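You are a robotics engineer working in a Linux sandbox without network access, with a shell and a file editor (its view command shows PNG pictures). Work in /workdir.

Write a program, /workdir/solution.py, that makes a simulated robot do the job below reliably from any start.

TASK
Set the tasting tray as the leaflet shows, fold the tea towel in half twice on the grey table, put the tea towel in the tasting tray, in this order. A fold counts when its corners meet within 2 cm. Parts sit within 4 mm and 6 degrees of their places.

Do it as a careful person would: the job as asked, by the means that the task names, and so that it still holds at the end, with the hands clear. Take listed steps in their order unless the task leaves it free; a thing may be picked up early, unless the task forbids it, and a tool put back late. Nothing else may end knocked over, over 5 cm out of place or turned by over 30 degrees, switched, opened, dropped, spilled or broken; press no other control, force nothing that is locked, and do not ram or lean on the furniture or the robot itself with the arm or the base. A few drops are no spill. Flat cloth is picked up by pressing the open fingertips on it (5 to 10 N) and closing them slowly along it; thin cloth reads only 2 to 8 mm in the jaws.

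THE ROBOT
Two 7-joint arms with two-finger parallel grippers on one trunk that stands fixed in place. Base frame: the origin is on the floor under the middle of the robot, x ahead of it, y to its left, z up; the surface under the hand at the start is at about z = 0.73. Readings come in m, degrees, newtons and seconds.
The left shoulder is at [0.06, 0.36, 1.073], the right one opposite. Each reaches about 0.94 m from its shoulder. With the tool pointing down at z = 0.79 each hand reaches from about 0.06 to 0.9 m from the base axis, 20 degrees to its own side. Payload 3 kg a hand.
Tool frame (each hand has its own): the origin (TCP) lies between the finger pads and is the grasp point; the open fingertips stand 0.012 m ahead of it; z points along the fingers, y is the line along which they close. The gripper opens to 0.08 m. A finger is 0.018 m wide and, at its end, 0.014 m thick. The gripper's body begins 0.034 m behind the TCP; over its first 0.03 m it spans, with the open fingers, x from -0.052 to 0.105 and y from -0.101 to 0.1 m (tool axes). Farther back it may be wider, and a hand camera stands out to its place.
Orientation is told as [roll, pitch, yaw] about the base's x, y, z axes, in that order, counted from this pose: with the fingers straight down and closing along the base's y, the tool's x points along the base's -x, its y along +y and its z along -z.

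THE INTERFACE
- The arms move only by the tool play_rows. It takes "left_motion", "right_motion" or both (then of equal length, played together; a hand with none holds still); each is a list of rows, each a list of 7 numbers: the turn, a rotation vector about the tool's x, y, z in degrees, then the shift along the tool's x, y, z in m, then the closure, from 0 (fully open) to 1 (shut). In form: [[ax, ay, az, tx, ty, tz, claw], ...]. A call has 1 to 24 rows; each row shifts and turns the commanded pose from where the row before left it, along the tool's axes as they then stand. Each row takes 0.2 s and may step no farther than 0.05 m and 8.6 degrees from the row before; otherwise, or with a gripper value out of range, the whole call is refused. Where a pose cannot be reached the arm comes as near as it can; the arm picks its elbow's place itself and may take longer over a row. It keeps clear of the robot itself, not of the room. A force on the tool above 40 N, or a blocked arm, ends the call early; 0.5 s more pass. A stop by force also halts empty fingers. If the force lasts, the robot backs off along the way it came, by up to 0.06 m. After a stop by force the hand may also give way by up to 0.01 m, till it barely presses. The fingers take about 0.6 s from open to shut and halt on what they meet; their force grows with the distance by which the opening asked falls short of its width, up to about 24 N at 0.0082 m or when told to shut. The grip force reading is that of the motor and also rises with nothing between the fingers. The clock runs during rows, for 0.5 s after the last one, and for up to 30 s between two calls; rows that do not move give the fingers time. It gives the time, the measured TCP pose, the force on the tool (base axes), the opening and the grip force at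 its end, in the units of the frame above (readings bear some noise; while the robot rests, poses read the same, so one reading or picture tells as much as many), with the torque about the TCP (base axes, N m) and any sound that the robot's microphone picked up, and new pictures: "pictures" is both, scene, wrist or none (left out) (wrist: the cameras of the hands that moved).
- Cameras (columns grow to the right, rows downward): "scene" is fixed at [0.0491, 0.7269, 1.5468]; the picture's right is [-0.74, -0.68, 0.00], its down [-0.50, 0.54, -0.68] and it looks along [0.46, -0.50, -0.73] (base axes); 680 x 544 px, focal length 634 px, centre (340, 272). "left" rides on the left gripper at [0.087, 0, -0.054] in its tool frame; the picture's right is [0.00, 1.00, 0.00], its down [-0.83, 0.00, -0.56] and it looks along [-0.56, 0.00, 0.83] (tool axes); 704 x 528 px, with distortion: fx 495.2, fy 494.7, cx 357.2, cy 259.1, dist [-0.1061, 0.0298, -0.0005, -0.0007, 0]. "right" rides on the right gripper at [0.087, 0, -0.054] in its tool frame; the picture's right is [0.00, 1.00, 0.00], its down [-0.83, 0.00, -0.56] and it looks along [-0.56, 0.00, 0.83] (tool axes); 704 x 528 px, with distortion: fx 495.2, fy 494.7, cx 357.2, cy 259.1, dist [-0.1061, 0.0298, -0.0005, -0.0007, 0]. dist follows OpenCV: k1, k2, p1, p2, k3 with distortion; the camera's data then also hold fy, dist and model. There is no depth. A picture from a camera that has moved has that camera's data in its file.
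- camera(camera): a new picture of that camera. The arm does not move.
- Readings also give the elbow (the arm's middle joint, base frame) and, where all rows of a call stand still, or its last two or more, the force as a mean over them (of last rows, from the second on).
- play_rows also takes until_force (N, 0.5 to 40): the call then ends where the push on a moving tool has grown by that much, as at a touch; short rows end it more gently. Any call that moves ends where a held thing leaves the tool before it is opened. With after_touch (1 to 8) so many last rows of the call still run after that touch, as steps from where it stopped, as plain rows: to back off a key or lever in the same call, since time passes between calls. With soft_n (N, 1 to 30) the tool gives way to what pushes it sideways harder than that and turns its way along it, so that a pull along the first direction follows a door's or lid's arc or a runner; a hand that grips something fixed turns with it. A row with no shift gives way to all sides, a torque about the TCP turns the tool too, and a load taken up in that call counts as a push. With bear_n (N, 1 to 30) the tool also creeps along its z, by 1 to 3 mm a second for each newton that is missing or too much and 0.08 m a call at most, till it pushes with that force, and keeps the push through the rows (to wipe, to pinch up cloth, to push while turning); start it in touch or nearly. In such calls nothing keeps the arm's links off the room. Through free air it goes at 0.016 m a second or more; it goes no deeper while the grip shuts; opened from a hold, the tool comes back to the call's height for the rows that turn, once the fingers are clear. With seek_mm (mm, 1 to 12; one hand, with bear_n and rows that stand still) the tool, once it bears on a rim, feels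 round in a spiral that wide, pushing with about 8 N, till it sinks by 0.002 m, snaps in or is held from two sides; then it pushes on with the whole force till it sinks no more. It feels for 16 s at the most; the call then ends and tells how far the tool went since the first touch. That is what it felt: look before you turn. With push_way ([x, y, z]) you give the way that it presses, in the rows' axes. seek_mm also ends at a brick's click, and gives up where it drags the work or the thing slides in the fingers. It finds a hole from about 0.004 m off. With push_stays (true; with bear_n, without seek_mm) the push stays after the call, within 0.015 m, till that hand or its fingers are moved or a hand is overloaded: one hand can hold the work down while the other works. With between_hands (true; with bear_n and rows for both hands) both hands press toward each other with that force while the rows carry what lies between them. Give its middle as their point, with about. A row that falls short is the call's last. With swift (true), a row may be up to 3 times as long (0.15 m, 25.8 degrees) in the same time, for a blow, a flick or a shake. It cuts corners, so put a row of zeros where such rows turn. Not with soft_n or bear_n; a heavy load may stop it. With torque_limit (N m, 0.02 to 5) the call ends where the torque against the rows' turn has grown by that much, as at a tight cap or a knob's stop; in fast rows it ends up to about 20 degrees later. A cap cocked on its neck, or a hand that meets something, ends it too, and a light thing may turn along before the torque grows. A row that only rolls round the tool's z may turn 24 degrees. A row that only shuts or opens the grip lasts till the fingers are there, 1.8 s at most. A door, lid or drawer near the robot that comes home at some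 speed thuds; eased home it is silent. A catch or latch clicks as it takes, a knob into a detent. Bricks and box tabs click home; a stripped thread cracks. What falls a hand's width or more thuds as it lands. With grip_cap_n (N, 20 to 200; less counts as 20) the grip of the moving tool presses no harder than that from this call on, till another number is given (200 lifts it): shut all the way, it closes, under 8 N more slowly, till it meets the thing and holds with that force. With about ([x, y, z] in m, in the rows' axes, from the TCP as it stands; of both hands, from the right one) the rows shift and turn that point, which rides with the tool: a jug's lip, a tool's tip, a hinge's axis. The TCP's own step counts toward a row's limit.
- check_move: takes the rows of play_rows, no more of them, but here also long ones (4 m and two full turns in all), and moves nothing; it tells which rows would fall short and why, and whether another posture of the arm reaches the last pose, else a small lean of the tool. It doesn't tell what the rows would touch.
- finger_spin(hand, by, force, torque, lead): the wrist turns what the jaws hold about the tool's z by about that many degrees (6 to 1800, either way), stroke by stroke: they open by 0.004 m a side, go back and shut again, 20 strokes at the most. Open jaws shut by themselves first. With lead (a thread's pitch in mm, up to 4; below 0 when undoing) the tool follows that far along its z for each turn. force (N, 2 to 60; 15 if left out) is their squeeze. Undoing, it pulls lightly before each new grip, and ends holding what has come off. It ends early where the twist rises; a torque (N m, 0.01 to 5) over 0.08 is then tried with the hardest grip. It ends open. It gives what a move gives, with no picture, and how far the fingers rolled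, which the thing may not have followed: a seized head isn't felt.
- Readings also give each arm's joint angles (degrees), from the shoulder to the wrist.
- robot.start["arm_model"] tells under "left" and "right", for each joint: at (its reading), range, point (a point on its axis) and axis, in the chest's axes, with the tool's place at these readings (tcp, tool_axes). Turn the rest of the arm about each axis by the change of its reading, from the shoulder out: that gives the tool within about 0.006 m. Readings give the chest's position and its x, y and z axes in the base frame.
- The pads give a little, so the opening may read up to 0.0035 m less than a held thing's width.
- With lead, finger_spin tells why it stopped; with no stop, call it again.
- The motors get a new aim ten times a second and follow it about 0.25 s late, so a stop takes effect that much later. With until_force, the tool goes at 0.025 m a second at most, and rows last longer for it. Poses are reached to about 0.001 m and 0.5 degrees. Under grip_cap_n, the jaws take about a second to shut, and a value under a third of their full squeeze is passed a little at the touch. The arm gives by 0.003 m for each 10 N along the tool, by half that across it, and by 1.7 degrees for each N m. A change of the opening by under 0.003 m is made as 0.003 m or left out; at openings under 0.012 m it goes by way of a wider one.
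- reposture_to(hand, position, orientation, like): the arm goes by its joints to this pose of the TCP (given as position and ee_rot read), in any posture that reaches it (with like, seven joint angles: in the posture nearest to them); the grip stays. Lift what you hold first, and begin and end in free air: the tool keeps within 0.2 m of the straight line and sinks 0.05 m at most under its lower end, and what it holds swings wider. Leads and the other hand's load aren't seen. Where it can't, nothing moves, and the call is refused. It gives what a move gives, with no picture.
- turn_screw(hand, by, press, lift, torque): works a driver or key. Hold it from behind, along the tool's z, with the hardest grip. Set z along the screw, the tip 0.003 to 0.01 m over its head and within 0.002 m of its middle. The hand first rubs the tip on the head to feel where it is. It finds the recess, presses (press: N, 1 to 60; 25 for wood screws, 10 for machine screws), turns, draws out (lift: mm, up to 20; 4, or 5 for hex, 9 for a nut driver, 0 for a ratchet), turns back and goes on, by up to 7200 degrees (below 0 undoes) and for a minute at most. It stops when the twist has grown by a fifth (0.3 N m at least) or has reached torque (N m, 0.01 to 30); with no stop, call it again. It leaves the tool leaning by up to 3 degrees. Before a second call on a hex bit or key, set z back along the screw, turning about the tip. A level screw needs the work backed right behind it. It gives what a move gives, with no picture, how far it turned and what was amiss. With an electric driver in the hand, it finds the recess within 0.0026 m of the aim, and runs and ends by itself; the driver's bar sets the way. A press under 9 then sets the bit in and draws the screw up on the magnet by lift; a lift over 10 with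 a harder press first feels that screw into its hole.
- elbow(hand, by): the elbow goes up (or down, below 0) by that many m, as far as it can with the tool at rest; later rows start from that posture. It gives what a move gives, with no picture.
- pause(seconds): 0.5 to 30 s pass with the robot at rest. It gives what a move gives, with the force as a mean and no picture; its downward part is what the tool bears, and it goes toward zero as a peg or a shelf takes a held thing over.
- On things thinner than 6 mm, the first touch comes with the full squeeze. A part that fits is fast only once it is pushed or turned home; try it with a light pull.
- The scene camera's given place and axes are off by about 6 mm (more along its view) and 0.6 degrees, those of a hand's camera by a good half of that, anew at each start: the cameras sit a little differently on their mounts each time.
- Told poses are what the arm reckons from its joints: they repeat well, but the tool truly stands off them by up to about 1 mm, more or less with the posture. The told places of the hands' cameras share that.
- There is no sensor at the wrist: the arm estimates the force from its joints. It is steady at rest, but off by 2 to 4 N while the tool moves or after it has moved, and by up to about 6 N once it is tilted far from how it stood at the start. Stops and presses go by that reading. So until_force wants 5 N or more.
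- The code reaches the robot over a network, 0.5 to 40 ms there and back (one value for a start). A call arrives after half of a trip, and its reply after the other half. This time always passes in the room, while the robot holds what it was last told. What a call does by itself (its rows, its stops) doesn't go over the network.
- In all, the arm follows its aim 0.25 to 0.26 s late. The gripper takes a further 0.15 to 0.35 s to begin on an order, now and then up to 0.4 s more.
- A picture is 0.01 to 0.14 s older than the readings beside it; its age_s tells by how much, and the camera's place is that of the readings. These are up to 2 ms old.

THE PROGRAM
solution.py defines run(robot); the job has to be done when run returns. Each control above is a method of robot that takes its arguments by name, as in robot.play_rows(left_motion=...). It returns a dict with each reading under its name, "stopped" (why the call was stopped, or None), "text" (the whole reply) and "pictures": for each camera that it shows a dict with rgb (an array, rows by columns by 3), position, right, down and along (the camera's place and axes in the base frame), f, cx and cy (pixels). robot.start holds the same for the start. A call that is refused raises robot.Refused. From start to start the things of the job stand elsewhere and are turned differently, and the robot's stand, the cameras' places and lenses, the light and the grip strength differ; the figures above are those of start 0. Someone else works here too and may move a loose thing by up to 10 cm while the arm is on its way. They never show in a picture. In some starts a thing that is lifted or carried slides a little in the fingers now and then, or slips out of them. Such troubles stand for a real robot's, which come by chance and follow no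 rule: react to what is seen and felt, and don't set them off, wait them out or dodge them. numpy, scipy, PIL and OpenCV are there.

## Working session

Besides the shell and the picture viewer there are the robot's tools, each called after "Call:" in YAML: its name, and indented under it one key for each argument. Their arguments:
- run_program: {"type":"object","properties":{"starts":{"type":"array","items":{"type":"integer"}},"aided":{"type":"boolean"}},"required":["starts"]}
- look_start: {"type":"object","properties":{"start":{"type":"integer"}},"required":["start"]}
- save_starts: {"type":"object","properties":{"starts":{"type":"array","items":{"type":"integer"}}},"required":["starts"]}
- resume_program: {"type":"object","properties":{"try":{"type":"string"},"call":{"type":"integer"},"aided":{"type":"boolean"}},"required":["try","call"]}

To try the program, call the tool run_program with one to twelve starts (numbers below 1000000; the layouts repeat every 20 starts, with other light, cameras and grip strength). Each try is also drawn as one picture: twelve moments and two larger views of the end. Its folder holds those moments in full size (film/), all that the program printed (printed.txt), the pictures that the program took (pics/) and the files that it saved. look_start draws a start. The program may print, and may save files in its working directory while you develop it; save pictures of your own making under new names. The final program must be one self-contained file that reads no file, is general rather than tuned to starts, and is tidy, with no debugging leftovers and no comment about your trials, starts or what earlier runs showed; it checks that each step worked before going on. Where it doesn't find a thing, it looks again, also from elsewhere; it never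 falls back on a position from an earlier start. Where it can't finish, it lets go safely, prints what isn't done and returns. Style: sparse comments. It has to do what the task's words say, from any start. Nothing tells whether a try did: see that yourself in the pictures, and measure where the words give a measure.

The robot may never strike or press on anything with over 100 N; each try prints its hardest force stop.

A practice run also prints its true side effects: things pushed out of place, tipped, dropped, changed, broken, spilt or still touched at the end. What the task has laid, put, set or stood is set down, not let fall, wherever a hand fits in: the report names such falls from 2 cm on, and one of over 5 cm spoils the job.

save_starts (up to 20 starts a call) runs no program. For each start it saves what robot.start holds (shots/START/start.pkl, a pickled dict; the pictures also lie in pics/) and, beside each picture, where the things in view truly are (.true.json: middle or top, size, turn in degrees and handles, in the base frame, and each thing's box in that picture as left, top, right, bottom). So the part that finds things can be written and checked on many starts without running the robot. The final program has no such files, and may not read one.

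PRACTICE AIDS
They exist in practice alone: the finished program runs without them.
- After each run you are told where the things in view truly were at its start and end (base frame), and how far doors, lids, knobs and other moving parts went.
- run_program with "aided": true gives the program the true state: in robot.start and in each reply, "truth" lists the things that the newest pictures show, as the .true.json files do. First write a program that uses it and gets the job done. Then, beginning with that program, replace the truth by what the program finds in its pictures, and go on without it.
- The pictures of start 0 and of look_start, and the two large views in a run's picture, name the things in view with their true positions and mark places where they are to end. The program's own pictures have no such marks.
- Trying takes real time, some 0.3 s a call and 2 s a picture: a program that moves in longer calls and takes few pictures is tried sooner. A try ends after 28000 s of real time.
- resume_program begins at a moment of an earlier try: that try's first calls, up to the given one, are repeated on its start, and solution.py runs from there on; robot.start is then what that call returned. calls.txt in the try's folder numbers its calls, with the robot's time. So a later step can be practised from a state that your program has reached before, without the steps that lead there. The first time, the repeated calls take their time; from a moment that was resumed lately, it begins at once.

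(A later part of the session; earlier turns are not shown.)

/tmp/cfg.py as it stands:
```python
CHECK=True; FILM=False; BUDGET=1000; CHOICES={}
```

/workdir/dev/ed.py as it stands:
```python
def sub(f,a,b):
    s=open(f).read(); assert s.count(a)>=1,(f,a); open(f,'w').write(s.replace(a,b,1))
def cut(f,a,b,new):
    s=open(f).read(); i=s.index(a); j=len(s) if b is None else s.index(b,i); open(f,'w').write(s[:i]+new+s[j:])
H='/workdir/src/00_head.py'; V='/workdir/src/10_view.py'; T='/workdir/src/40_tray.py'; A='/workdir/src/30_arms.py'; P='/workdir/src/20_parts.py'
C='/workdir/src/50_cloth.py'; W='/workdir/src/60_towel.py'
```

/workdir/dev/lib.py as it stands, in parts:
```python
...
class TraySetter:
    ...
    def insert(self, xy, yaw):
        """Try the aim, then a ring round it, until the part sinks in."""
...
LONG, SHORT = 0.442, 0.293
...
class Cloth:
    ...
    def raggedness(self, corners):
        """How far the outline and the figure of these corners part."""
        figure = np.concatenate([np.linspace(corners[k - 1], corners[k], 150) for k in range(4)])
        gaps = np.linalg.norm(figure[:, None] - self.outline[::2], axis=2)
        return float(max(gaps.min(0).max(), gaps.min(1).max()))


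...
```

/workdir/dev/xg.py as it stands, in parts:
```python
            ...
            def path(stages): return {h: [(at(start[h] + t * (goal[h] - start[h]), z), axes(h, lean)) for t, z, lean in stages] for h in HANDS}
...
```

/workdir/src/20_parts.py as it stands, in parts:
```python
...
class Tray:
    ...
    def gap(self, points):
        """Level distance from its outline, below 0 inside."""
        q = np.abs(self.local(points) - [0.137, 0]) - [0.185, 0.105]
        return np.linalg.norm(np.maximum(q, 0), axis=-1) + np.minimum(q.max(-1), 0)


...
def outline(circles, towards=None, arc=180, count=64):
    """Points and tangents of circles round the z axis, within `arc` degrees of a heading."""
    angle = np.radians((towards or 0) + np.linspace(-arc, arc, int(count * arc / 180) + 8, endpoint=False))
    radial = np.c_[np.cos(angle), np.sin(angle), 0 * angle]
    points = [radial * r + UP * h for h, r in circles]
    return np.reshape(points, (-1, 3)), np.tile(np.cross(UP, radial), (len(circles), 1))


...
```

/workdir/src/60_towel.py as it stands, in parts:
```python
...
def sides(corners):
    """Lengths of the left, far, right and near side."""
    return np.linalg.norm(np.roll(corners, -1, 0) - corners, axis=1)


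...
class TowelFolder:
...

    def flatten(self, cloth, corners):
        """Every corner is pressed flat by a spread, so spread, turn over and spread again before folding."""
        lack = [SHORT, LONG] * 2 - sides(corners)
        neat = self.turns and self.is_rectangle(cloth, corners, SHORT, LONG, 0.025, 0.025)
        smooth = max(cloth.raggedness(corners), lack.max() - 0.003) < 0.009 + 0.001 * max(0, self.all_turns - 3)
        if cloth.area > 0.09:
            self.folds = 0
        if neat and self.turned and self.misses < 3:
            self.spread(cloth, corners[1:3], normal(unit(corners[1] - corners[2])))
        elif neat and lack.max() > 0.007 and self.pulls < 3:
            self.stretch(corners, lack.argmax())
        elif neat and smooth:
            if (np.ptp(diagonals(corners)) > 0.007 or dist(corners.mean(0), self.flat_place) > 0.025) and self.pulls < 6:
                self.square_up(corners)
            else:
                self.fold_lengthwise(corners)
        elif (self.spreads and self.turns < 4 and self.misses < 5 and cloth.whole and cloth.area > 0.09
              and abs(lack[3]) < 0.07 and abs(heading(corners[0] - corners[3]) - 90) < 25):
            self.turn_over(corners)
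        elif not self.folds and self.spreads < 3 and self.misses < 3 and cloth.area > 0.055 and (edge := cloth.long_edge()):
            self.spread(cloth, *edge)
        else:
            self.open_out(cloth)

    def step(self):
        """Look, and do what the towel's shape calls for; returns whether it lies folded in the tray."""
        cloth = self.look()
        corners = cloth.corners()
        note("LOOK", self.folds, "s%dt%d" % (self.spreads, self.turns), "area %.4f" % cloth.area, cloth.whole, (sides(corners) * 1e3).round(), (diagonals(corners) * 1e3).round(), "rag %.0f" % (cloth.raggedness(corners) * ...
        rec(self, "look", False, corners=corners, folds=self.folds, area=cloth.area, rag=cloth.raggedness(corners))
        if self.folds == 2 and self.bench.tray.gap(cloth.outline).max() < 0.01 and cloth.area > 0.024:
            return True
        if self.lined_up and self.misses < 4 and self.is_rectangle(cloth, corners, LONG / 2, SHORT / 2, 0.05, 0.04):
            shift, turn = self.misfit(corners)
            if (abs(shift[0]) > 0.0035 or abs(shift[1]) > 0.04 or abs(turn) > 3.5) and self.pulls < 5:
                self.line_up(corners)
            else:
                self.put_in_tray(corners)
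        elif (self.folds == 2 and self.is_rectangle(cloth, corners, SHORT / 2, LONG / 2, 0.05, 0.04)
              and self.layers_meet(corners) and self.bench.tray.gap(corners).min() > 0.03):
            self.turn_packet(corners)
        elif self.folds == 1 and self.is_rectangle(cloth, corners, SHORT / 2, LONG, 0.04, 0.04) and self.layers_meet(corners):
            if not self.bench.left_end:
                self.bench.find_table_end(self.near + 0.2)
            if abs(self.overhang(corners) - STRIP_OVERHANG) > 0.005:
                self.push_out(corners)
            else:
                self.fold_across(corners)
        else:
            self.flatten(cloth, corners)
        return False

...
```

```bash
cd /workdir; cat > /tmp/e.py <<'EOF'
import sys; sys.path.insert(0,'dev')
from ed import *
sub(W,'''    def flatten(self, cloth, corners):''','''    def lies_in_tray(self, cloth, corners):
        """A layer that has slid or tucked under shows in the outline."""
        neat = (np.abs(sides(corners) - [LONG / 2 + 0.002, SHORT / 2 + 0.002] * 2).max() < 0.014
                and cloth.raggedness(corners) < 0.016)
        return self.bench.tray.gap(cloth.outline).max() < 0.01 and cloth.area > 0.024 and (neat or self.refolds > 1)

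    def flatten(self, cloth, corners):''')
sub(W,'''self.bench.tray.gap(cloth.outline).max() < 0.01 and cloth.area > 0.024:
            return True''','''self.lies_in_tray(cloth, corners):
            return True''')
EOF
python3 /tmp/e.py; grep -n "CHECK\|FILM" src/*.py; python3 dev/strip.py; echo 'BUDGET=2000; CHOICES={}' > /tmp/cfg.py; ./mk dev/dbg.py dev/r3.py /tmp/cfg.py; cat dev/r3.py | head -5; rm -rf bak/src_170; cp -r src bak/src_170
```

```text
unread attrs set()
2235 lines; longest 160
_run = run
_TF = TowelFolder
class TowelFolder(_TF):
    def __init__(self, bench):
        _pickle.dump((bench.tray.row, bench.tray.yaw, bench.near_edge, bench.leaflet, bench.arms.mount, _n[0]), open("state.pkl", "wb"))
```

Call:
run_program:
  starts: [100,101,102,103,104,105,106,107,108,109,110,111]

```text
start 100: the program ran to its end; ended at 2255 s after 1216 calls; force stops 1, the hardest at 40 N; side effects: none; picture: runs/170_start100/film.png
truly, at the start (base frame, m): tasting cup middle [0.674, 0.085, 0.763], turned 1.0 degrees; infuser basket middle [0.557, -0.083, 0.757], turned -113.0 degrees; cup lid middle [0.757, -0.098, 0.743], turned 113.0 degrees; sand timer middle [0.636, -0.038, 0.772], turned -11.0 degrees; leaf caddy middle [0.549, 0.002, 0.753], turned -152.0 degrees; caddy lid middle [0.564, 0.078, 0.742], turned -95.0 degrees; tea towel middle [0.613, 0.258, 0.751], its own corners [[0.491, 0.207, 0.733], [0.583, 0.197, 0.731], [0.695, 0.37, 0.733], [0.676, 0.229, 0.745]], 19% lying open; grey table top [0.73, 0.065, 0.73], turned -90.0 degrees; tasting tray top [0.693, -0.265, 0.736], turned -90.0 degrees; tasting tray middle [0.645, -0.265, 0.744], turned -90.0 degrees; tasting tray leaflet middle [0.913, 0.095, 0.863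], turned -90.0 degrees
truly, at the end (base frame, m): tasting cup middle [0.508, -0.199, 0.769], turned -10.0 degrees; infuser basket middle [0.507, -0.2, 0.787], turned -142.0 degrees; cup lid middle [0.507, -0.2, 0.821], turned 113.0 degrees; sand timer middle [0.509, -0.272, 0.778], turned 69.0 degrees; leaf caddy middle [0.507, -0.337, 0.759], turned 138.0 degrees; caddy lid middle [0.507, -0.336, 0.787], turned -26.0 degrees; tea towel middle [0.582, 0.189, 0.732], its own corners [[0.734, 0.408, 0.734], [0.447, 0.413, 0.731], [0.431, -0.032, 0.735], [0.72, -0.026, 0.738]], 97% lying open; grey table top [0.73, 0.065, 0.73], turned -90.0 degrees; tasting tray top [0.693, -0.265, 0.736], turned -90.0 degrees; tasting tray middle [0.645, -0.265, 0.744], turned -90.0 degrees
truly, parts that move: door lever turns from 0 (shut) to 40 (open) degrees: -0 at the start, -0 to -0 on the way, -0 at the end
Not done: the towel is not folded and in the tray ('budget').

start 101: the program ran to its end; ended at 1497 s after 816 calls; force stops 6, the hardest at 40 N; side effects: none; picture: runs/170_start101/film.png
truly, at the start (base frame, m): tasting cup middle [0.392, -0.214, 0.763], turned -91.0 degrees; infuser basket middle [0.524, -0.199, 0.757], turned 56.0 degrees; cup lid middle [0.631, -0.241, 0.743], turned -111.0 degrees; sand timer middle [0.67, -0.134, 0.772], turned 125.0 degrees; leaf caddy middle [0.41, -0.025, 0.753], turned 70.0 degrees; caddy lid middle [0.506, -0.108, 0.742], turned -112.0 degrees; tea towel middle [0.532, 0.078, 0.75], its own corners [[0.41, 0.096, 0.734], [0.502, 0.036, 0.731], [0.659, 0.137, 0.732], [0.636, 0.187, 0.731]], 25% lying open; grey table top [0.63, -0.085, 0.73], turned -90.0 degrees; tasting tray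 top [0.593, -0.415, 0.736], turned -90.0 degrees; tasting tray middle [0.545, -0.415, 0.744], turned -90.0 degrees; tasting tray leaflet middle [0.824, -0.085, 0.863], turned -90.0 degrees
truly, at the end (base frame, m): tasting cup middle [0.407, -0.348, 0.769], turned -91.0 degrees; infuser basket middle [0.408, -0.348, 0.787], turned 56.0 degrees; cup lid middle [0.408, -0.348, 0.821], turned -130.0 degrees; sand timer middle [0.408, -0.423, 0.778], turned 44.0 degrees; leaf caddy middle [0.407, -0.486, 0.759], turned 27.0 degrees; caddy lid middle [0.406, -0.486, 0.787], turned -42.0 degrees; tea towel middle [0.609, -0.416, 0.742], its own corners [[0.671, -0.489, 0.737], [0.682, -0.471, 0.737], [0.698, -0.487, 0.737], [0.705, -0.485, 0.754]], 24% lying open; grey table top [0.63, -0.085, 0.73], turned -90.0 degrees; tasting tray top [0.593, -0.415, 0.736], turned -90.0 degrees; tasting tray middle [0.545, -0.415, 0.744], turned -90.0 degrees

start 102: the program ran to its end; ended at 2634 s after 1394 calls; force stops 0; side effects: tasting timer on the floor; picture: runs/170_start102/film.png
truly, at the start (base frame, m): tasting cup middle [0.591, -0.124, 0.763], turned 106.0 degrees; infuser basket middle [0.585, -0.244, 0.757], turned -173.0 degrees; cup lid middle [0.668, -0.221, 0.743], turned -82.0 degrees; sand timer middle [0.457, -0.152, 0.772], turned -125.0 degrees; leaf caddy middle [0.452, -0.245, 0.753], turned 80.0 degrees; caddy lid middle [0.496, -0.057, 0.742], turned 42.0 degrees; tea towel middle [0.597, 0.173, 0.752], its own corners [[0.471, 0.181, 0.732], [0.557, 0.123, 0.731], [0.762, 0.204, 0.731], [0.654, 0.121, 0.766]], 19% lying open; grey table top [0.68, -0.085, 0.73], turned -90.0 degrees; tasting tray top [0.643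, -0.415, 0.736], turned -90.0 degrees; tasting tray middle [0.595, -0.415, 0.744], turned -90.0 degrees
truly, at the end (base frame, m): tasting cup middle [0.458, -0.35, 0.769], turned 116.0 degrees; infuser basket middle [0.459, -0.351, 0.787], turned -143.0 degrees; cup lid middle [0.459, -0.351, 0.821], turned -82.0 degrees; sand timer middle [0.228, -0.173, 0.016], turned -50.0 degrees; leaf caddy middle [0.452, -0.248, 0.753], turned 81.0 degrees; caddy lid middle [0.496, -0.057, 0.742], turned 42.0 degrees; tea towel middle [0.597, 0.173, 0.752], its own corners [[0.471, 0.181, 0.732], [0.557, 0.123, 0.731], [0.762, 0.204, 0.731], [0.654, 0.121, 0.766]], 19% lying open; grey table top [0.68, -0.085, 0.73], turned -90.0 degrees; tasting tray top [0.643, -0.415, 0.736], turned -90.0 degrees; tasting tray middle [0.595, -0.415, 0.744], turned -90.0 degrees
Not done: the tray is not set; the towel is not folded and in the tray (the sand timer could not be set).

start 103: the program ran to its end; ended at 744 s after 452 calls; force stops 2, the hardest at 40 N; side effects: none; picture: runs/170_start103/film.png
truly, at the start (base frame, m): tasting cup middle [0.478, -0.13, 0.763], turned -100.0 degrees; infuser basket middle [0.587, -0.091, 0.757], turned 41.0 degrees; cup lid middle [0.709, 0.056, 0.743], turned 77.0 degrees; sand timer middle [0.71, -0.126, 0.772], turned -134.0 degrees; leaf caddy middle [0.485, -0.044, 0.753], turned -141.0 degrees; caddy lid middle [0.51, 0.06, 0.742], turned -75.0 degrees; tea towel middle [0.586, 0.281, 0.752], its own corners [[0.465, 0.27, 0.732], [0.576, 0.24, 0.731], [0.716, 0.368, 0.732], [0.685, 0.277, 0.766]], 19% lying open; grey table top [0.68, 0.015, 0.73], turned -90.0 degrees; tasting tray top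 [0.643, -0.315, 0.736], turned -90.0 degrees; tasting tray middle [0.595, -0.315, 0.744], turned -90.0 degrees; tasting tray leaflet middle [0.868, 0.018, 0.863], turned -90.0 degrees
truly, at the end (base frame, m): tasting cup middle [0.458, -0.25, 0.769], turned -121.0 degrees; infuser basket middle [0.459, -0.249, 0.787], turned 41.0 degrees; cup lid middle [0.459, -0.249, 0.821], turned 85.0 degrees; sand timer middle [0.457, -0.323, 0.778], turned -54.0 degrees; leaf caddy middle [0.458, -0.388, 0.759], turned 171.0 degrees; caddy lid middle [0.457, -0.388, 0.787], turned -6.0 degrees; tea towel middle [0.647, -0.326, 0.74], its own corners [[0.753, -0.395, 0.737], [0.752, -0.394, 0.739], [0.76, -0.388, 0.739], [0.753, -0.388, 0.75]], 26% lying open; grey table top [0.68, 0.015, 0.73], turned -90.0 degrees; tasting tray top [0.643, -0.315, 0.736], turned -90.0 degrees; tasting tray middle [0.595, -0.315, 0.744], turned -90.0 degrees

start 104: the program ran to its end; ended at 1026 s after 583 calls; force stops 0; side effects: none; picture: runs/170_start104/film.png
truly, at the start (base frame, m): tasting cup middle [0.666, -0.098, 0.763], turned 64.0 degrees; infuser basket middle [0.427, 0.02, 0.757], turned 97.0 degrees; cup lid middle [0.582, 0.075, 0.743], turned -134.0 degrees; sand timer middle [0.49, -0.112, 0.772], turned -178.0 degrees; leaf caddy middle [0.394, -0.096, 0.753], turned 142.0 degrees; caddy lid middle [0.576, -0.079, 0.742], turned 173.0 degrees; tea towel middle [0.524, 0.223, 0.752], its own corners [[0.394, 0.225, 0.731], [0.494, 0.184, 0.731], [0.655, 0.294, 0.733], [0.565, 0.233, 0.769]], 20% lying open; grey table top [0.63, 0.015, 0.73], turned -90.0 degrees; tasting tray top [0.593, -0.315, 0.736], turned -90.0 degrees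; tasting tray middle [0.545, -0.315, 0.744], turned -90.0 degrees; tasting tray leaflet middle [0.828, 0.027, 0.863], turned -89.0 degrees
truly, at the end (base frame, m): tasting cup middle [0.408, -0.249, 0.769], turned 63.0 degrees; infuser basket middle [0.407, -0.248, 0.787], turned 97.0 degrees; cup lid middle [0.407, -0.248, 0.821], turned -134.0 degrees; sand timer middle [0.409, -0.322, 0.778], turned 102.0 degrees; leaf caddy middle [0.408, -0.387, 0.759], turned 91.0 degrees; caddy lid middle [0.407, -0.388, 0.787], turned -116.0 degrees; tea towel middle [0.602, -0.317, 0.74], its own corners [[0.703, -0.388, 0.737], [0.702, -0.385, 0.739], [0.711, -0.385, 0.74], [0.714, -0.383, 0.751]], 25% lying open; grey table top [0.63, 0.015, 0.73], turned -90.0 degrees; tasting tray top [0.593, -0.315, 0.736], turned -90.0 degrees; tasting tray middle [0.545, -0.315, 0.744], turned -90.0 degrees

start 105: the program ran to its end; ended at 2398 s after 1294 calls; force stops 1, the hardest at 40 N; side effects: none; picture: runs/170_start105/film.png
truly, at the start (base frame, m): tasting cup middle [0.544, -0.117, 0.763], turned 162.0 degrees; infuser basket middle [0.645, 0.027, 0.757], turned 85.0 degrees; cup lid middle [0.736, -0.146, 0.743], turned 114.0 degrees; sand timer middle [0.498, 0.098, 0.772], turned -171.0 degrees; leaf caddy middle [0.758, -0.036, 0.753], turned 37.0 degrees; caddy lid middle [0.561, 0.041, 0.742], turned -172.0 degrees; tea towel middle [0.628, 0.234, 0.75], its own corners [[0.499, 0.234, 0.733], [0.586, 0.181, 0.731], [0.769, 0.285, 0.756], [0.747, 0.312, 0.731]], 22% lying open; grey table top [0.73, 0.015, 0.73], turned -90.0 degrees; tasting tray top [0.693, -0.315, 0.736], turned -90.0 degrees; tasting tray middle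 [0.645, -0.315, 0.744], turned -90.0 degrees; tasting tray leaflet middle [0.924, 0.03, 0.863], turned -90.0 degrees
truly, at the end (base frame, m): tasting cup middle [0.508, -0.249, 0.769], turned 95.0 degrees; infuser basket middle [0.508, -0.248, 0.787], turned 85.0 degrees; cup lid middle [0.507, -0.248, 0.821], turned 94.0 degrees; sand timer middle [0.508, -0.322, 0.778], turned 110.0 degrees; leaf caddy middle [0.508, -0.388, 0.759], turned 89.0 degrees; caddy lid middle [0.508, -0.388, 0.787], turned -102.0 degrees; tea towel middle [0.512, 0.168, 0.734], its own corners [[0.48, 0.425, 0.753], [0.616, 0.286, 0.731], [0.466, -0.099, 0.731], [0.663, 0.057, 0.731]], 56% lying open; grey table top [0.73, 0.015, 0.73], turned -90.0 degrees; tasting tray top [0.693, -0.315, 0.736], turned -90.0 degrees; tasting tray middle [0.645, -0.315, 0.744], turned -90.0 degrees
Not done: the towel is not folded and in the tray ('budget').

start 106: the program ran to its end; ended at 1018 s after 574 calls; force stops 4, the hardest at 40 N; side effects: none; picture: runs/170_start106/film.png
truly, at the start (base frame, m): tasting cup middle [0.534, -0.083, 0.763], turned -57.0 degrees; infuser basket middle [0.597, -0.246, 0.757], turned 113.0 degrees; cup lid middle [0.718, -0.239, 0.743], turned 135.0 degrees; sand timer middle [0.504, -0.004, 0.772], turned -170.0 degrees; leaf caddy middle [0.725, -0.109, 0.753], turned 32.0 degrees; caddy lid middle [0.515, -0.238, 0.742], turned -57.0 degrees; tea towel middle [0.635, 0.134, 0.75], its own corners [[0.513, 0.077, 0.733], [0.615, 0.087, 0.731], [0.696, 0.261, 0.731], [0.69, 0.109, 0.753]], 19% lying open; grey table top [0.73, -0.085, 0.73], turned -90.0 degrees; tasting tray top [0.693, -0.415, 0.736], turned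 -90.0 degrees; tasting tray middle [0.645, -0.415, 0.744], turned -90.0 degrees; tasting tray leaflet middle [0.912, -0.059, 0.863], turned -92.0 degrees
truly, at the end (base frame, m): tasting cup middle [0.507, -0.349, 0.769], turned -37.0 degrees; infuser basket middle [0.507, -0.351, 0.787], turned 154.0 degrees; cup lid middle [0.507, -0.35, 0.821], turned 165.0 degrees; sand timer middle [0.507, -0.423, 0.778], turned 111.0 degrees; leaf caddy middle [0.507, -0.487, 0.759], turned -18.0 degrees; caddy lid middle [0.507, -0.487, 0.787], turned -30.0 degrees; tea towel middle [0.705, -0.42, 0.74], its own corners [[0.812, -0.485, 0.742], [0.803, -0.49, 0.737], [0.81, -0.483, 0.765], [0.81, -0.48, 0.754]], 26% lying open; grey table top [0.73, -0.085, 0.73], turned -90.0 degrees; tasting tray top [0.693, -0.415, 0.736], turned -90.0 degrees; tasting tray middle [0.645, -0.415, 0.744], turned -90.0 degrees

start 107: the program ran to its end; ended at 1579 s after 874 calls; force stops 2, the hardest at 46 N; side effects: none; picture: runs/170_start107/film.png
truly, at the start (base frame, m): tasting cup middle [0.652, 0.071, 0.763], turned -155.0 degrees; infuser basket middle [0.528, -0.158, 0.757], turned -99.0 degrees; cup lid middle [0.454, -0.009, 0.743], turned 141.0 degrees; sand timer middle [0.658, -0.029, 0.772], turned -18.0 degrees; leaf caddy middle [0.556, -0.088, 0.753], turned 94.0 degrees; caddy lid middle [0.665, -0.146, 0.742], turned -150.0 degrees; tea towel middle [0.546, 0.192, 0.752], its own corners [[0.418, 0.19, 0.731], [0.496, 0.143, 0.731], [0.676, 0.262, 0.731], [0.61, 0.242, 0.731]], 18% lying open; grey table top [0.63, 0.015, 0.73], turned -90.0 degrees; tasting tray top [0.593, -0.315, 0.736], turned -90.0 degrees; tasting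 tray middle [0.545, -0.315, 0.744], turned -90.0 degrees; tasting tray leaflet middle [0.824, 0.077, 0.863], turned -90.0 degrees
truly, at the end (base frame, m): tasting cup middle [0.409, -0.249, 0.769], turned -115.0 degrees; infuser basket middle [0.408, -0.249, 0.787], turned -33.0 degrees; cup lid middle [0.408, -0.249, 0.821], turned 141.0 degrees; sand timer middle [0.408, -0.322, 0.778], turned -98.0 degrees; leaf caddy middle [0.408, -0.388, 0.759], turned 43.0 degrees; caddy lid middle [0.408, -0.388, 0.787], turned -79.0 degrees; tea towel middle [0.603, -0.32, 0.74], its own corners [[0.709, -0.386, 0.737], [0.696, -0.369, 0.739], [0.717, -0.384, 0.752], [0.714, -0.382, 0.754]], 25% lying open; grey table top [0.63, 0.015, 0.73], turned -90.0 degrees; tasting tray top [0.593, -0.315, 0.736], turned -90.0 degrees; tasting tray middle [0.545, -0.315, 0.744], turned -90.0 degrees

start 108: the program ran to its end; ended at 2666 s after 2952 calls; force stops 0; side effects: none; picture: runs/170_start108/film.png
truly, at the start (base frame, m): tasting cup middle [0.475, -0.013, 0.763], turned -158.0 degrees; infuser basket middle [0.378, -0.099, 0.757], turned -120.0 degrees; cup lid middle [0.641, -0.126, 0.743], turned -157.0 degrees; sand timer middle [0.583, 0.016, 0.772], turned -177.0 degrees; leaf caddy middle [0.575, -0.042, 0.753], turned 117.0 degrees; caddy lid middle [0.665, 0.022, 0.742], turned -8.0 degrees; tea towel middle [0.55, 0.226, 0.751], its own corners [[0.424, 0.183, 0.732], [0.522, 0.165, 0.731], [0.648, 0.326, 0.731], [0.603, 0.317, 0.731]], 20% lying open; grey table top [0.68, 0.015, 0.73], turned -90.0 degrees; tasting tray top [0.643, -0.315, 0.736], turned -90.0 degrees; tasting tray middle [0.595, -0.315, 0.744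], turned -90.0 degrees; tasting tray leaflet middle [0.874, 0.015, 0.863], turned -90.0 degrees
truly, at the end (base frame, m): tasting cup middle [0.465, -0.248, 0.769], turned -158.0 degrees; infuser basket middle [0.464, -0.248, 0.787], turned -120.0 degrees; cup lid middle [0.464, -0.247, 0.821], turned -157.0 degrees; sand timer middle [0.466, -0.322, 0.778], turned -97.0 degrees; leaf caddy middle [0.466, -0.386, 0.759], turned 66.0 degrees; caddy lid middle [0.462, -0.118, 0.742], turned 77.0 degrees; tea towel middle [0.55, 0.226, 0.751], its own corners [[0.424, 0.183, 0.732], [0.522, 0.165, 0.731], [0.648, 0.326, 0.731], [0.603, 0.317, 0.731]], 20% lying open; grey table top [0.68, 0.015, 0.73], turned -90.0 degrees; tasting tray top [0.65, -0.313, 0.736], turned -90.0 degrees; tasting tray middle [0.602, -0.313, 0.744], turned -90.0 degrees
Not done: the tray is not set; the towel is not folded and in the tray (the caddy lid could not be set).

start 109: the program ran to its end; ended at 1172 s after 698 calls; force stops 3, the hardest at 40 N; side effects: none; picture: runs/170_start109/film.png
truly, at the start (base frame, m): tasting cup middle [0.57, -0.104, 0.763], turned 75.0 degrees; infuser basket middle [0.368, -0.138, 0.757], turned -12.0 degrees; cup lid middle [0.446, 0.068, 0.743], turned 147.0 degrees; sand timer middle [0.343, -0.036, 0.772], turned -84.0 degrees; leaf caddy middle [0.499, -0.022, 0.753], turned -93.0 degrees; caddy lid middle [0.552, 0.068, 0.742], turned -178.0 degrees; tea towel middle [0.487, 0.257, 0.752], its own corners [[0.349, 0.224, 0.731], [0.447, 0.19, 0.731], [0.59, 0.345, 0.731], [0.565, 0.367, 0.731]], 20% lying open; grey table top [0.58, 0.015, 0.73], turned -90.0 degrees; tasting tray top [0.543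, -0.315, 0.736], turned -90.0 degrees; tasting tray middle [0.495, -0.315, 0.744], turned -90.0 degrees; tasting tray leaflet middle [0.774, 0.026, 0.863], turned -91.0 degrees
truly, at the end (base frame, m): tasting cup middle [0.357, -0.249, 0.769], turned 77.0 degrees; infuser basket middle [0.357, -0.249, 0.787], turned 38.0 degrees; cup lid middle [0.358, -0.249, 0.821], turned 157.0 degrees; sand timer middle [0.358, -0.322, 0.778], turned -133.0 degrees; leaf caddy middle [0.359, -0.387, 0.759], turned -143.0 degrees; caddy lid middle [0.358, -0.386, 0.792], turned 151.0 degrees; tea towel middle [0.547, -0.319, 0.741], its own corners [[0.664, -0.377, 0.75], [0.661, -0.378, 0.752], [0.648, -0.389, 0.737], [0.64, -0.381, 0.74]], 25% lying open; grey table top [0.58, 0.015, 0.73], turned -90.0 degrees; tasting tray top [0.543, -0.315, 0.736], turned -90.0 degrees; tasting tray middle [0.495, -0.315, 0.744], turned -90.0 degrees

start 110: the program ran to its end; ended at 2261 s after 1219 calls; force stops 1, the hardest at 40 N; side effects: none; picture: runs/170_start110/film.png
truly, at the start (base frame, m): tasting cup middle [0.517, -0.201, 0.763], turned 97.0 degrees; infuser basket middle [0.658, -0.103, 0.757], turned 104.0 degrees; cup lid middle [0.678, -0.198, 0.743], turned -150.0 degrees; sand timer middle [0.733, -0.061, 0.772], turned 48.0 degrees; leaf caddy middle [0.437, 0.041, 0.753], turned 37.0 degrees; caddy lid middle [0.521, -0.041, 0.742], turned -85.0 degrees; tea towel middle [0.586, 0.219, 0.749], its own corners [[0.465, 0.155, 0.731], [0.557, 0.153, 0.731], [0.699, 0.324, 0.731], [0.644, 0.186, 0.731]], 20% lying open; grey table top [0.68, -0.035, 0.73], turned -90.0 degrees; tasting tray top [0.643, -0.365, 0.736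], turned -90.0 degrees; tasting tray middle [0.595, -0.365, 0.744], turned -90.0 degrees; tasting tray leaflet middle [0.874, -0.035, 0.863], turned -90.0 degrees
truly, at the end (base frame, m): tasting cup middle [0.457, -0.299, 0.769], turned 137.0 degrees; infuser basket middle [0.457, -0.3, 0.787], turned 115.0 degrees; cup lid middle [0.458, -0.301, 0.821], turned -150.0 degrees; sand timer middle [0.458, -0.372, 0.778], turned -33.0 degrees; leaf caddy middle [0.458, -0.436, 0.759], turned -13.0 degrees; caddy lid middle [0.459, -0.436, 0.787], turned -15.0 degrees; tea towel middle [0.547, 0.096, 0.732], its own corners [[0.687, 0.319, 0.731], [0.417, 0.307, 0.731], [0.412, -0.126, 0.742], [0.672, -0.108, 0.731]], 94% lying open; grey table top [0.68, -0.035, 0.73], turned -90.0 degrees; tasting tray top [0.643, -0.365, 0.736], turned -90.0 degrees; tasting tray middle [0.595, -0.365, 0.744], turned -90.0 degrees
Not done: the towel is not folded and in the tray ('budget').

start 111: the program ran to its end; ended at 1041 s after 588 calls; force stops 6, the hardest at 40 N; side effects: none; picture: runs/170_start111/film.png
truly, at the start (base frame, m): tasting cup middle [0.281, -0.102, 0.763], turned -152.0 degrees; infuser basket middle [0.488, -0.138, 0.757], turned 121.0 degrees; cup lid middle [0.531, 0.077, 0.743], turned -125.0 degrees; sand timer middle [0.563, -0.105, 0.772], turned -10.0 degrees; leaf caddy middle [0.389, -0.101, 0.753], turned -117.0 degrees; caddy lid middle [0.45, -0.015, 0.742], turned 41.0 degrees; tea towel middle [0.442, 0.195, 0.749], its own corners [[0.313, 0.163, 0.731], [0.407, 0.144, 0.731], [0.556, 0.293, 0.731], [0.484, 0.207, 0.755]], 19% lying open; grey table top [0.53, 0.015, 0.73], turned -90.0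 degrees; tasting tray top [0.493, -0.315, 0.736], turned -90.0 degrees; tasting tray middle [0.445, -0.315, 0.744], turned -90.0 degrees; tasting tray leaflet middle [0.72, 0.02, 0.863], turned -91.0 degrees
truly, at the end (base frame, m): tasting cup middle [0.307, -0.249, 0.769], turned -153.0 degrees; infuser basket middle [0.307, -0.248, 0.787], turned 141.0 degrees; cup lid middle [0.306, -0.248, 0.821], turned -125.0 degrees; sand timer middle [0.307, -0.323, 0.778], turned -60.0 degrees; leaf caddy middle [0.309, -0.387, 0.759], turned -157.0 degrees; caddy lid middle [0.309, -0.387, 0.787], turned 10.0 degrees; tea towel middle [0.51, -0.312, 0.742], its own corners [[0.622, -0.368, 0.737], [0.606, -0.355, 0.749], [0.623, -0.362, 0.737], [0.622, -0.365, 0.756]], 25% lying open; grey table top [0.53, 0.015, 0.73], turned -90.0 degrees; tasting tray top [0.493, -0.315, 0.736], turned -90.0 degrees; tasting tray middle [0.445, -0.315, 0.744], turned -90.0 degrees
```

```bash
cd /workdir; for s in 100 105 110; do echo == $s; grep -h "LOOK\|TROUBLE\|TRAYDONE" runs/170_start$s/log.txt | cut -c1-130; done
```

```text
== 100
 286  230 #202 TRAYDONE
 286  230 #202 LOOK variants {}
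 292  235 #205 LOOK 0 s0t0 area 0.0244 True [290.  88. 232.  59.] [243. 294.] rag 59 
 458  338 #256 LOOK 0 s0t0 area 0.0713 True [259. 232. 264. 512.] [424. 441.] rag 51 
 540  394 #283 LOOK 0 s1t0 area 0.1092 True [200. 413. 296. 439.] [491. 490.] rag 26 
 608  448 #307 LOOK 0 s1t1 area 0.1270 True [293. 428. 288. 439.] [524. 520.] rag 11 
 671  499 #334 LOOK 0 s2t1 area 0.1236 True [275. 428. 278. 442.] [519. 512.] rag 11 
 693  532 #348 LOOK 0 s2t1 area 0.1258 True [292. 433. 283. 441.] [530. 517.] rag 11 
 712  558 #361 LOOK 0 s2t1 area 0.1275 True [292. 440. 291. 439.] [530. 524.] rag 10 
 765  606 #385 LOOK 0 s2t2 area 0.1260 True [284. 426. 294. 442.] [521. 523.] rag 9 
 831  661 #412 LOOK 0 s3t2 area 0.1242 True [284. 434. 275. 443.] [515. 525.] rag 5 
 849  684 #425 LOOK 0 s3t2 area 0.1244 True [284. 433. 275. 443.] [514. 525.] rag 11 
 867  708 #438 LOOK 0 s3t2 area 0.1245 True [286. 434. 274. 441.] [512. 527.] rag 12 
 884  731 #451 LOOK 0 s3t2 area 0.1245 True [286. 434. 274. 441.] [512. 526.] rag 12 
 942  776 #475 LOOK 0 s3t3 area 0.1263 True [291. 437. 277. 438.] [528. 515.] rag 15 
1008  830 #502 LOOK 0 s4t3 area 0.1260 True [293. 434. 276. 438.] [525. 517.] rag 15 
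1028  855 #515 LOOK 0 s4t3 area 0.1259 True [291. 439. 277. 436.] [522. 521.] rag 11 
1046  879 #528 LOOK 0 s4t3 area 0.1262 True [291. 440. 281. 436.] [524. 522.] rag 9 
1066  904 #541 LOOK 0 s4t3 area 0.1264 True [291. 442. 285. 435.] [525. 524.] rag 8 
1114  948 #561 LOOK 1 s4t3 area 0.0658 True [145. 443. 146. 451.] [469. 471.] rag 15 
1131  966 #571 LOOK 1 s4t3 area 0.0648 True [145. 439. 144. 444.] [462. 467.] rag 15 
1161  988 #581 LOOK 2 s4t3 area 0.0341 True [147. 219. 145. 223.] [267. 263.] rag 11 
1187 1012 #593 LOOK 2 s4t3 area 0.0343 True [222. 144. 219. 145.] [261. 266.] rag 12 
1200 1030 #603 LOOK 2 s4t3 area 0.0337 True [216. 144. 215. 152.] [261. 262.] rag 8 
1217 1051 #613 LOOK 2 s4t3 area 0.0330 True [214. 145. 211. 155.] [260. 260.] rag 9 
1299 1102 #637 LOOK 2 s4t3 area 0.0385 True [220. 148. 237. 150.] [264. 281.] rag 15 
1353 1140 #653 LOOK 2 s4t3 area 0.0227 True [107. 151. 112. 199.] [203. 207.] rag 25 
1510 1237 #703 LOOK 0 s0t0 area 0.0756 True [263. 355. 125. 454.] [437. 441.] rag 23 
1579 1293 #730 LOOK 0 s1t0 area 0.0845 True [290. 445. 128. 376.] [438. 467.] rag 41 
1635 1343 #757 LOOK 0 s2t0 area 0.0825 True [289. 451. 112. 382.] [438. 467.] rag 35 
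1692 1392 #784 LOOK 0 s3t0 area 0.0701 True [301. 458. 231. 264.] [423. 450.] rag 69 
1844 1505 #836 LOOK 0 s0t0 area 0.0717 True [253. 421.  42. 489.] [501. 431.] rag 64 
1912 1555 #863 LOOK 0 s1t0 area 0.1057 True [217. 390. 281. 370.] [434. 471.] rag 50 
1977 1609 #890 LOOK 0 s2t0 area 0.1156 True [250. 408. 279. 437.] [503. 493.] rag 30 
2025 1654 #914 LOOK 0 s2t1 area 0.1273 True [280. 430. 290. 440.] [526. 514.] rag 8 
2054 1680 #928 TROUBLE the towel is not in the fingers
2062 1695 #934 LOOK 0 s2t1 area 0.1244 True [266. 436. 277. 439.] [525. 504.] rag 15 
2121 1746 #958 LOOK 0 s2t2 area 0.1154 True [268. 434. 262. 442.] [507. 517.] rag 12 
2173 1794 #982 LOOK 0 s2t3 area 0.1284 True [279. 434. 293. 442.] [530. 515.] rag 10 
2193 1816 #995 TROUBLE the towel is not in the fingers
2202 1829 #1006 LOOK 0 s2t3 area 0.1261 True [279. 440. 269. 443.] [523. 516.] rag 13 
2266 1886 #1033 LOOK 0 s3t3 area 0.1187 True [256. 428. 277. 442.] [523. 497.] rag 8 
2318 1932 #1057 LOOK 0 s3t4 area 0.1153 True [261. 440. 264. 443.] [508. 520.] rag 9 
2470 2041 #1107 LOOK 0 s0t0 area 0.0672 True [221. 251. 257. 502.] [400. 455.] rag 54 
2540 2100 #1134 LOOK 0 s1t0 area 0.1135 True [241. 427. 261. 444.] [483. 521.] rag 21 
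2593 2148 #1158 LOOK 0 s1t1 area 0.1127 True [266. 424. 260. 436.] [511. 498.] rag 15 
2639 2195 #1182 LOOK 0 s1t2 area 0.1280 True [286. 436. 291. 446.] [523. 530.] rag 8 
== 105
 107   58 #29 TROUBLE the cup has moved None
 210  134 #70 TROUBLE the right hand did not arrive (stopped in row 5 (right hand): the held thing left the tool; the commanded po
 492  373 #276 TRAYDONE
 492  373 #276 LOOK variants {}
 498  385 #280 LOOK 0 s0t0 area 0.0294 True [289.  93. 255.  61.] [258. 305.] rag 57 
 682  494 #330 LOOK 0 s0t0 area 0.0788 True [284. 429.  40. 515.] [532. 435.] rag 39 
 825  599 #380 LOOK 0 s0t0 area 0.0733 True [230. 235. 248. 487.] [401. 427.] rag 42 
 895  655 #407 LOOK 0 s1t0 area 0.1164 True [281. 424. 278. 439.] [513. 516.] rag 27 
 943  700 #431 LOOK 0 s1t1 area 0.1291 True [293. 437. 289. 448.] [533. 526.] rag 7 
 995  748 #458 LOOK 0 s2t1 area 0.1296 True [295. 444. 289. 447.] [533. 533.] rag 13 
1050  797 #482 LOOK 0 s2t2 area 0.1266 True [280. 426. 282. 445.] [517. 519.] rag 9 
1084  826 #495 TROUBLE the towel is not in the fingers
1094  843 #507 LOOK 0 s2t2 area 0.1234 True [272. 420. 270. 444.] [504. 515.] rag 12 
1155  894 #534 LOOK 0 s3t2 area 0.1216 True [297. 440. 257. 443.] [510. 531.] rag 12 
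1209  943 #558 LOOK 0 s3t3 area 0.1299 True [292. 442. 289. 449.] [533. 531.] rag 11 
1262  992 #585 LOOK 0 s4t3 area 0.1290 True [296. 441. 287. 448.] [531. 532.] rag 12 
1319 1041 #609 LOOK 0 s4t4 area 0.1267 True [277. 431. 279. 447.] [515. 524.] rag 10 
1374 1092 #636 LOOK 0 s5t4 area 0.1261 True [294. 436. 294. 447.] [527. 533.] rag 24 
1512 1196 #686 LOOK 0 s0t0 area 0.0879 True [260. 444. 138. 454.] [515. 458.] rag 17 
1565 1248 #713 LOOK 0 s1t0 area 0.1291 True [294. 450. 285. 444.] [535. 530.] rag 7 
1615 1294 #737 LOOK 0 s1t1 area 0.1265 True [275. 429. 279. 449.] [514. 524.] rag 11 
1675 1351 #764 LOOK 0 s2t1 area 0.1268 True [292. 438. 276. 448.] [519. 533.] rag 11 
1692 1375 #777 LOOK 0 s2t1 area 0.1272 True [292. 437. 289. 446.] [525. 532.] rag 11 
1741 1420 #797 LOOK 1 s2t1 area 0.0658 True [146. 450. 143. 449.] [472. 473.] rag 6 
1757 1436 #807 LOOK 1 s2t1 area 0.0653 True [147. 446. 144. 448.] [472. 469.] rag 7 
1787 1459 #817 LOOK 2 s2t1 area 0.0336 True [153. 225. 145. 225.] [272. 268.] rag 6 
1816 1483 #829 LOOK 2 s2t1 area 0.0336 True [226. 153. 226. 145.] [269. 272.] rag 8 
1831 1503 #839 LOOK 2 s2t1 area 0.0335 True [225. 153. 225. 145.] [269. 271.] rag 8 
1910 1553 #863 LOOK 2 s2t1 area 0.0359 True [234. 152. 238. 154.] [279. 283.] rag 6 
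1953 1585 #879 LOOK 2 s2t1 area 0.0190 True [136. 166.  89. 141.] [209. 163.] rag 30 
2121 1682 #929 LOOK 0 s0t0 area 0.0765 True [225. 446.  96. 450.] [503. 438.] rag 24 
2272 1784 #978 LOOK 0 s0t0 area 0.0600 True [199. 270. 206. 455.] [402. 408.] rag 48 
2337 1834 #1005 LOOK 0 s1t0 area 0.1130 True [210. 438. 274. 442.] [482. 520.] rag 39 
2390 1883 #1029 LOOK 0 s1t1 area 0.1260 True [281. 428. 280. 441.] [522. 512.] rag 13 
2450 1933 #1056 LOOK 0 s2t1 area 0.1251 True [271. 440. 283. 441.] [530. 511.] rag 17 
2469 1963 #1069 LOOK 0 s2t1 area 0.1267 True [302. 443. 284. 439.] [528. 531.] rag 30 
2522 2012 #1093 LOOK 0 s2t2 area 0.1282 True [296. 438. 288. 444.] [526. 531.] rag 22 
2578 2060 #1120 LOOK 0 s3t2 area 0.1278 True [294. 439. 294. 443.] [526. 533.] rag 20 
2628 2109 #1144 LOOK 0 s3t3 area 0.1279 True [283. 435. 292. 444.] [528. 522.] rag 9 
2679 2156 #1171 LOOK 0 s4t3 area 0.1205 True [278. 437. 295. 443.] [532. 517.] rag 25 
2699 2183 #1184 LOOK 0 s4t3 area 0.1216 True [283. 435. 296. 441.] [531. 519.] rag 28 
2753 2236 #1208 LOOK 0 s4t4 area 0.1287 True [294. 441. 296. 443.] [529. 534.] rag 18 
2810 2286 #1235 LOOK 0 s5t4 area 0.1286 True [292. 444. 295. 443.] [529. 535.] rag 16 
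== 110
 291  230 #189 TRAYDONE
 291  230 #189 LOOK variants {}
 297  236 #192 LOOK 0 s0t0 area 0.0265 True [262. 139. 251. 187.] [236. 356.] rag 55 
 493  343 #242 LOOK 0 s0t0 area 0.0724 True [265. 231. 223. 494.] [398. 428.] rag 52 
 571  394 #269 LOOK 0 s1t0 area 0.1089 True [242. 380. 287. 447.] [503. 474.] rag 17 
 631  442 #293 LOOK 0 s1t1 area 0.1280 True [287. 441. 284. 447.] [533. 523.] rag 16 
 650  462 #306 TROUBLE the towel is not in the fingers
 661  479 #318 LOOK 0 s1t1 area 0.1262 True [294. 444. 268. 445.] [530. 522.] rag 21 
 715  528 #345 LOOK 0 s2t1 area 0.1293 True [294. 445. 286. 447.] [534. 531.] rag 17 
 778  582 #369 LOOK 0 s2t2 area 0.1284 True [295. 442. 286. 447.] [528. 534.] rag 16 
 839  632 #396 LOOK 0 s3t2 area 0.1218 True [296. 436. 288. 446.] [527. 531.] rag 31 
 897  681 #420 LOOK 0 s3t3 area 0.1289 True [296. 443. 285. 450.] [536. 530.] rag 18 
 959  730 #447 LOOK 0 s4t3 area 0.1280 True [293. 440. 284. 451.] [533. 529.] rag 19 
 977  755 #460 LOOK 0 s4t3 area 0.1295 True [294. 449. 288. 447.] [534. 534.] rag 16 
1035  802 #484 LOOK 0 s4t4 area 0.1286 True [294. 443. 287. 449.] [530. 534.] rag 16 
1103  855 #511 LOOK 0 s5t4 area 0.1258 True [291. 442. 284. 448.] [527. 533.] rag 19 
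1121  879 #524 LOOK 0 s5t4 area 0.1283 True [294. 447. 287. 446.] [531. 534.] rag 17 
1268  991 #575 LOOK 0 s0t0 area 0.0976 True [282. 451. 159. 433.] [513. 465.] rag 12 
1324 1039 #602 LOOK 0 s1t0 area 0.1207 True [296. 440. 284. 442.] [530. 525.] rag 37 
1377 1088 #626 LOOK 0 s1t1 area 0.1286 True [296. 444. 288. 449.] [530. 537.] rag 17 
1434 1137 #653 LOOK 0 s2t1 area 0.1210 True [299. 435. 290. 448.] [528. 533.] rag 36 
1486 1186 #677 LOOK 0 s2t2 area 0.1291 True [296. 441. 284. 449.] [533. 529.] rag 18 
1541 1236 #704 LOOK 0 s3t2 area 0.1285 True [294. 443. 283. 449.] [532. 531.] rag 18 
1558 1260 #717 LOOK 0 s3t2 area 0.1294 True [293. 448. 290. 447.] [533. 534.] rag 16 
1604 1305 #741 LOOK 0 s3t3 area 0.1282 True [293. 444. 285. 448.] [530. 534.] rag 17 
1657 1354 #768 LOOK 0 s4t3 area 0.1211 True [297. 434. 289. 449.] [526. 534.] rag 35 
1719 1407 #792 LOOK 0 s4t4 area 0.1287 True [296. 442. 284. 451.] [534. 531.] rag 19 
1779 1460 #819 LOOK 0 s5t4 area 0.1216 True [300. 439. 289. 451.] [535. 531.] rag 38 
1921 1570 #870 LOOK 0 s0t0 area 0.0971 True [276. 448. 167. 455.] [522. 478.] rag 20 
1983 1619 #897 LOOK 0 s1t0 area 0.1220 True [296. 440. 285. 445.] [530. 528.] rag 29 
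2039 1669 #921 LOOK 0 s1t1 area 0.1286 True [295. 442. 283. 450.] [532. 530.] rag 18 
2096 1719 #948 LOOK 0 s2t1 area 0.1284 True [294. 443. 285. 450.] [533. 531.] rag 19 
2112 1742 #961 LOOK 0 s2t1 area 0.1300 True [295. 449. 289. 446.] [533. 536.] rag 16 
2177 1798 #985 LOOK 0 s2t2 area 0.1285 True [293. 445. 284. 449.] [532. 533.] rag 17 
2231 1846 #1012 LOOK 0 s3t2 area 0.1211 True [299. 435. 288. 450.] [530. 531.] rag 35 
2285 1895 #1036 LOOK 0 s3t3 area 0.1285 True [293. 440. 281. 450.] [531. 528.] rag 18 
2351 1949 #1063 LOOK 0 s4t3 area 0.1208 True [296. 438. 288. 449.] [533. 530.] rag 36 
2404 1999 #1087 LOOK 0 s4t4 area 0.1282 True [291. 442. 282. 448.] [527. 531.] rag 17 
2459 2050 #1114 LOOK 0 s5t4 area 0.1216 True [297. 440. 288. 450.] [529. 535.] rag 33 
2479 2070 #1123 TROUBLE a hand fell short with the towel
2498 2089 #1133 LOOK 0 s0t0 area 0.0430 True [260. 172. 187. 178.] [262. 300.] rag 51 
2645 2204 #1184 LOOK 0 s0t0 area 0.0789 True [243. 439.  86. 428.] [469. 444.] rag 38 
```

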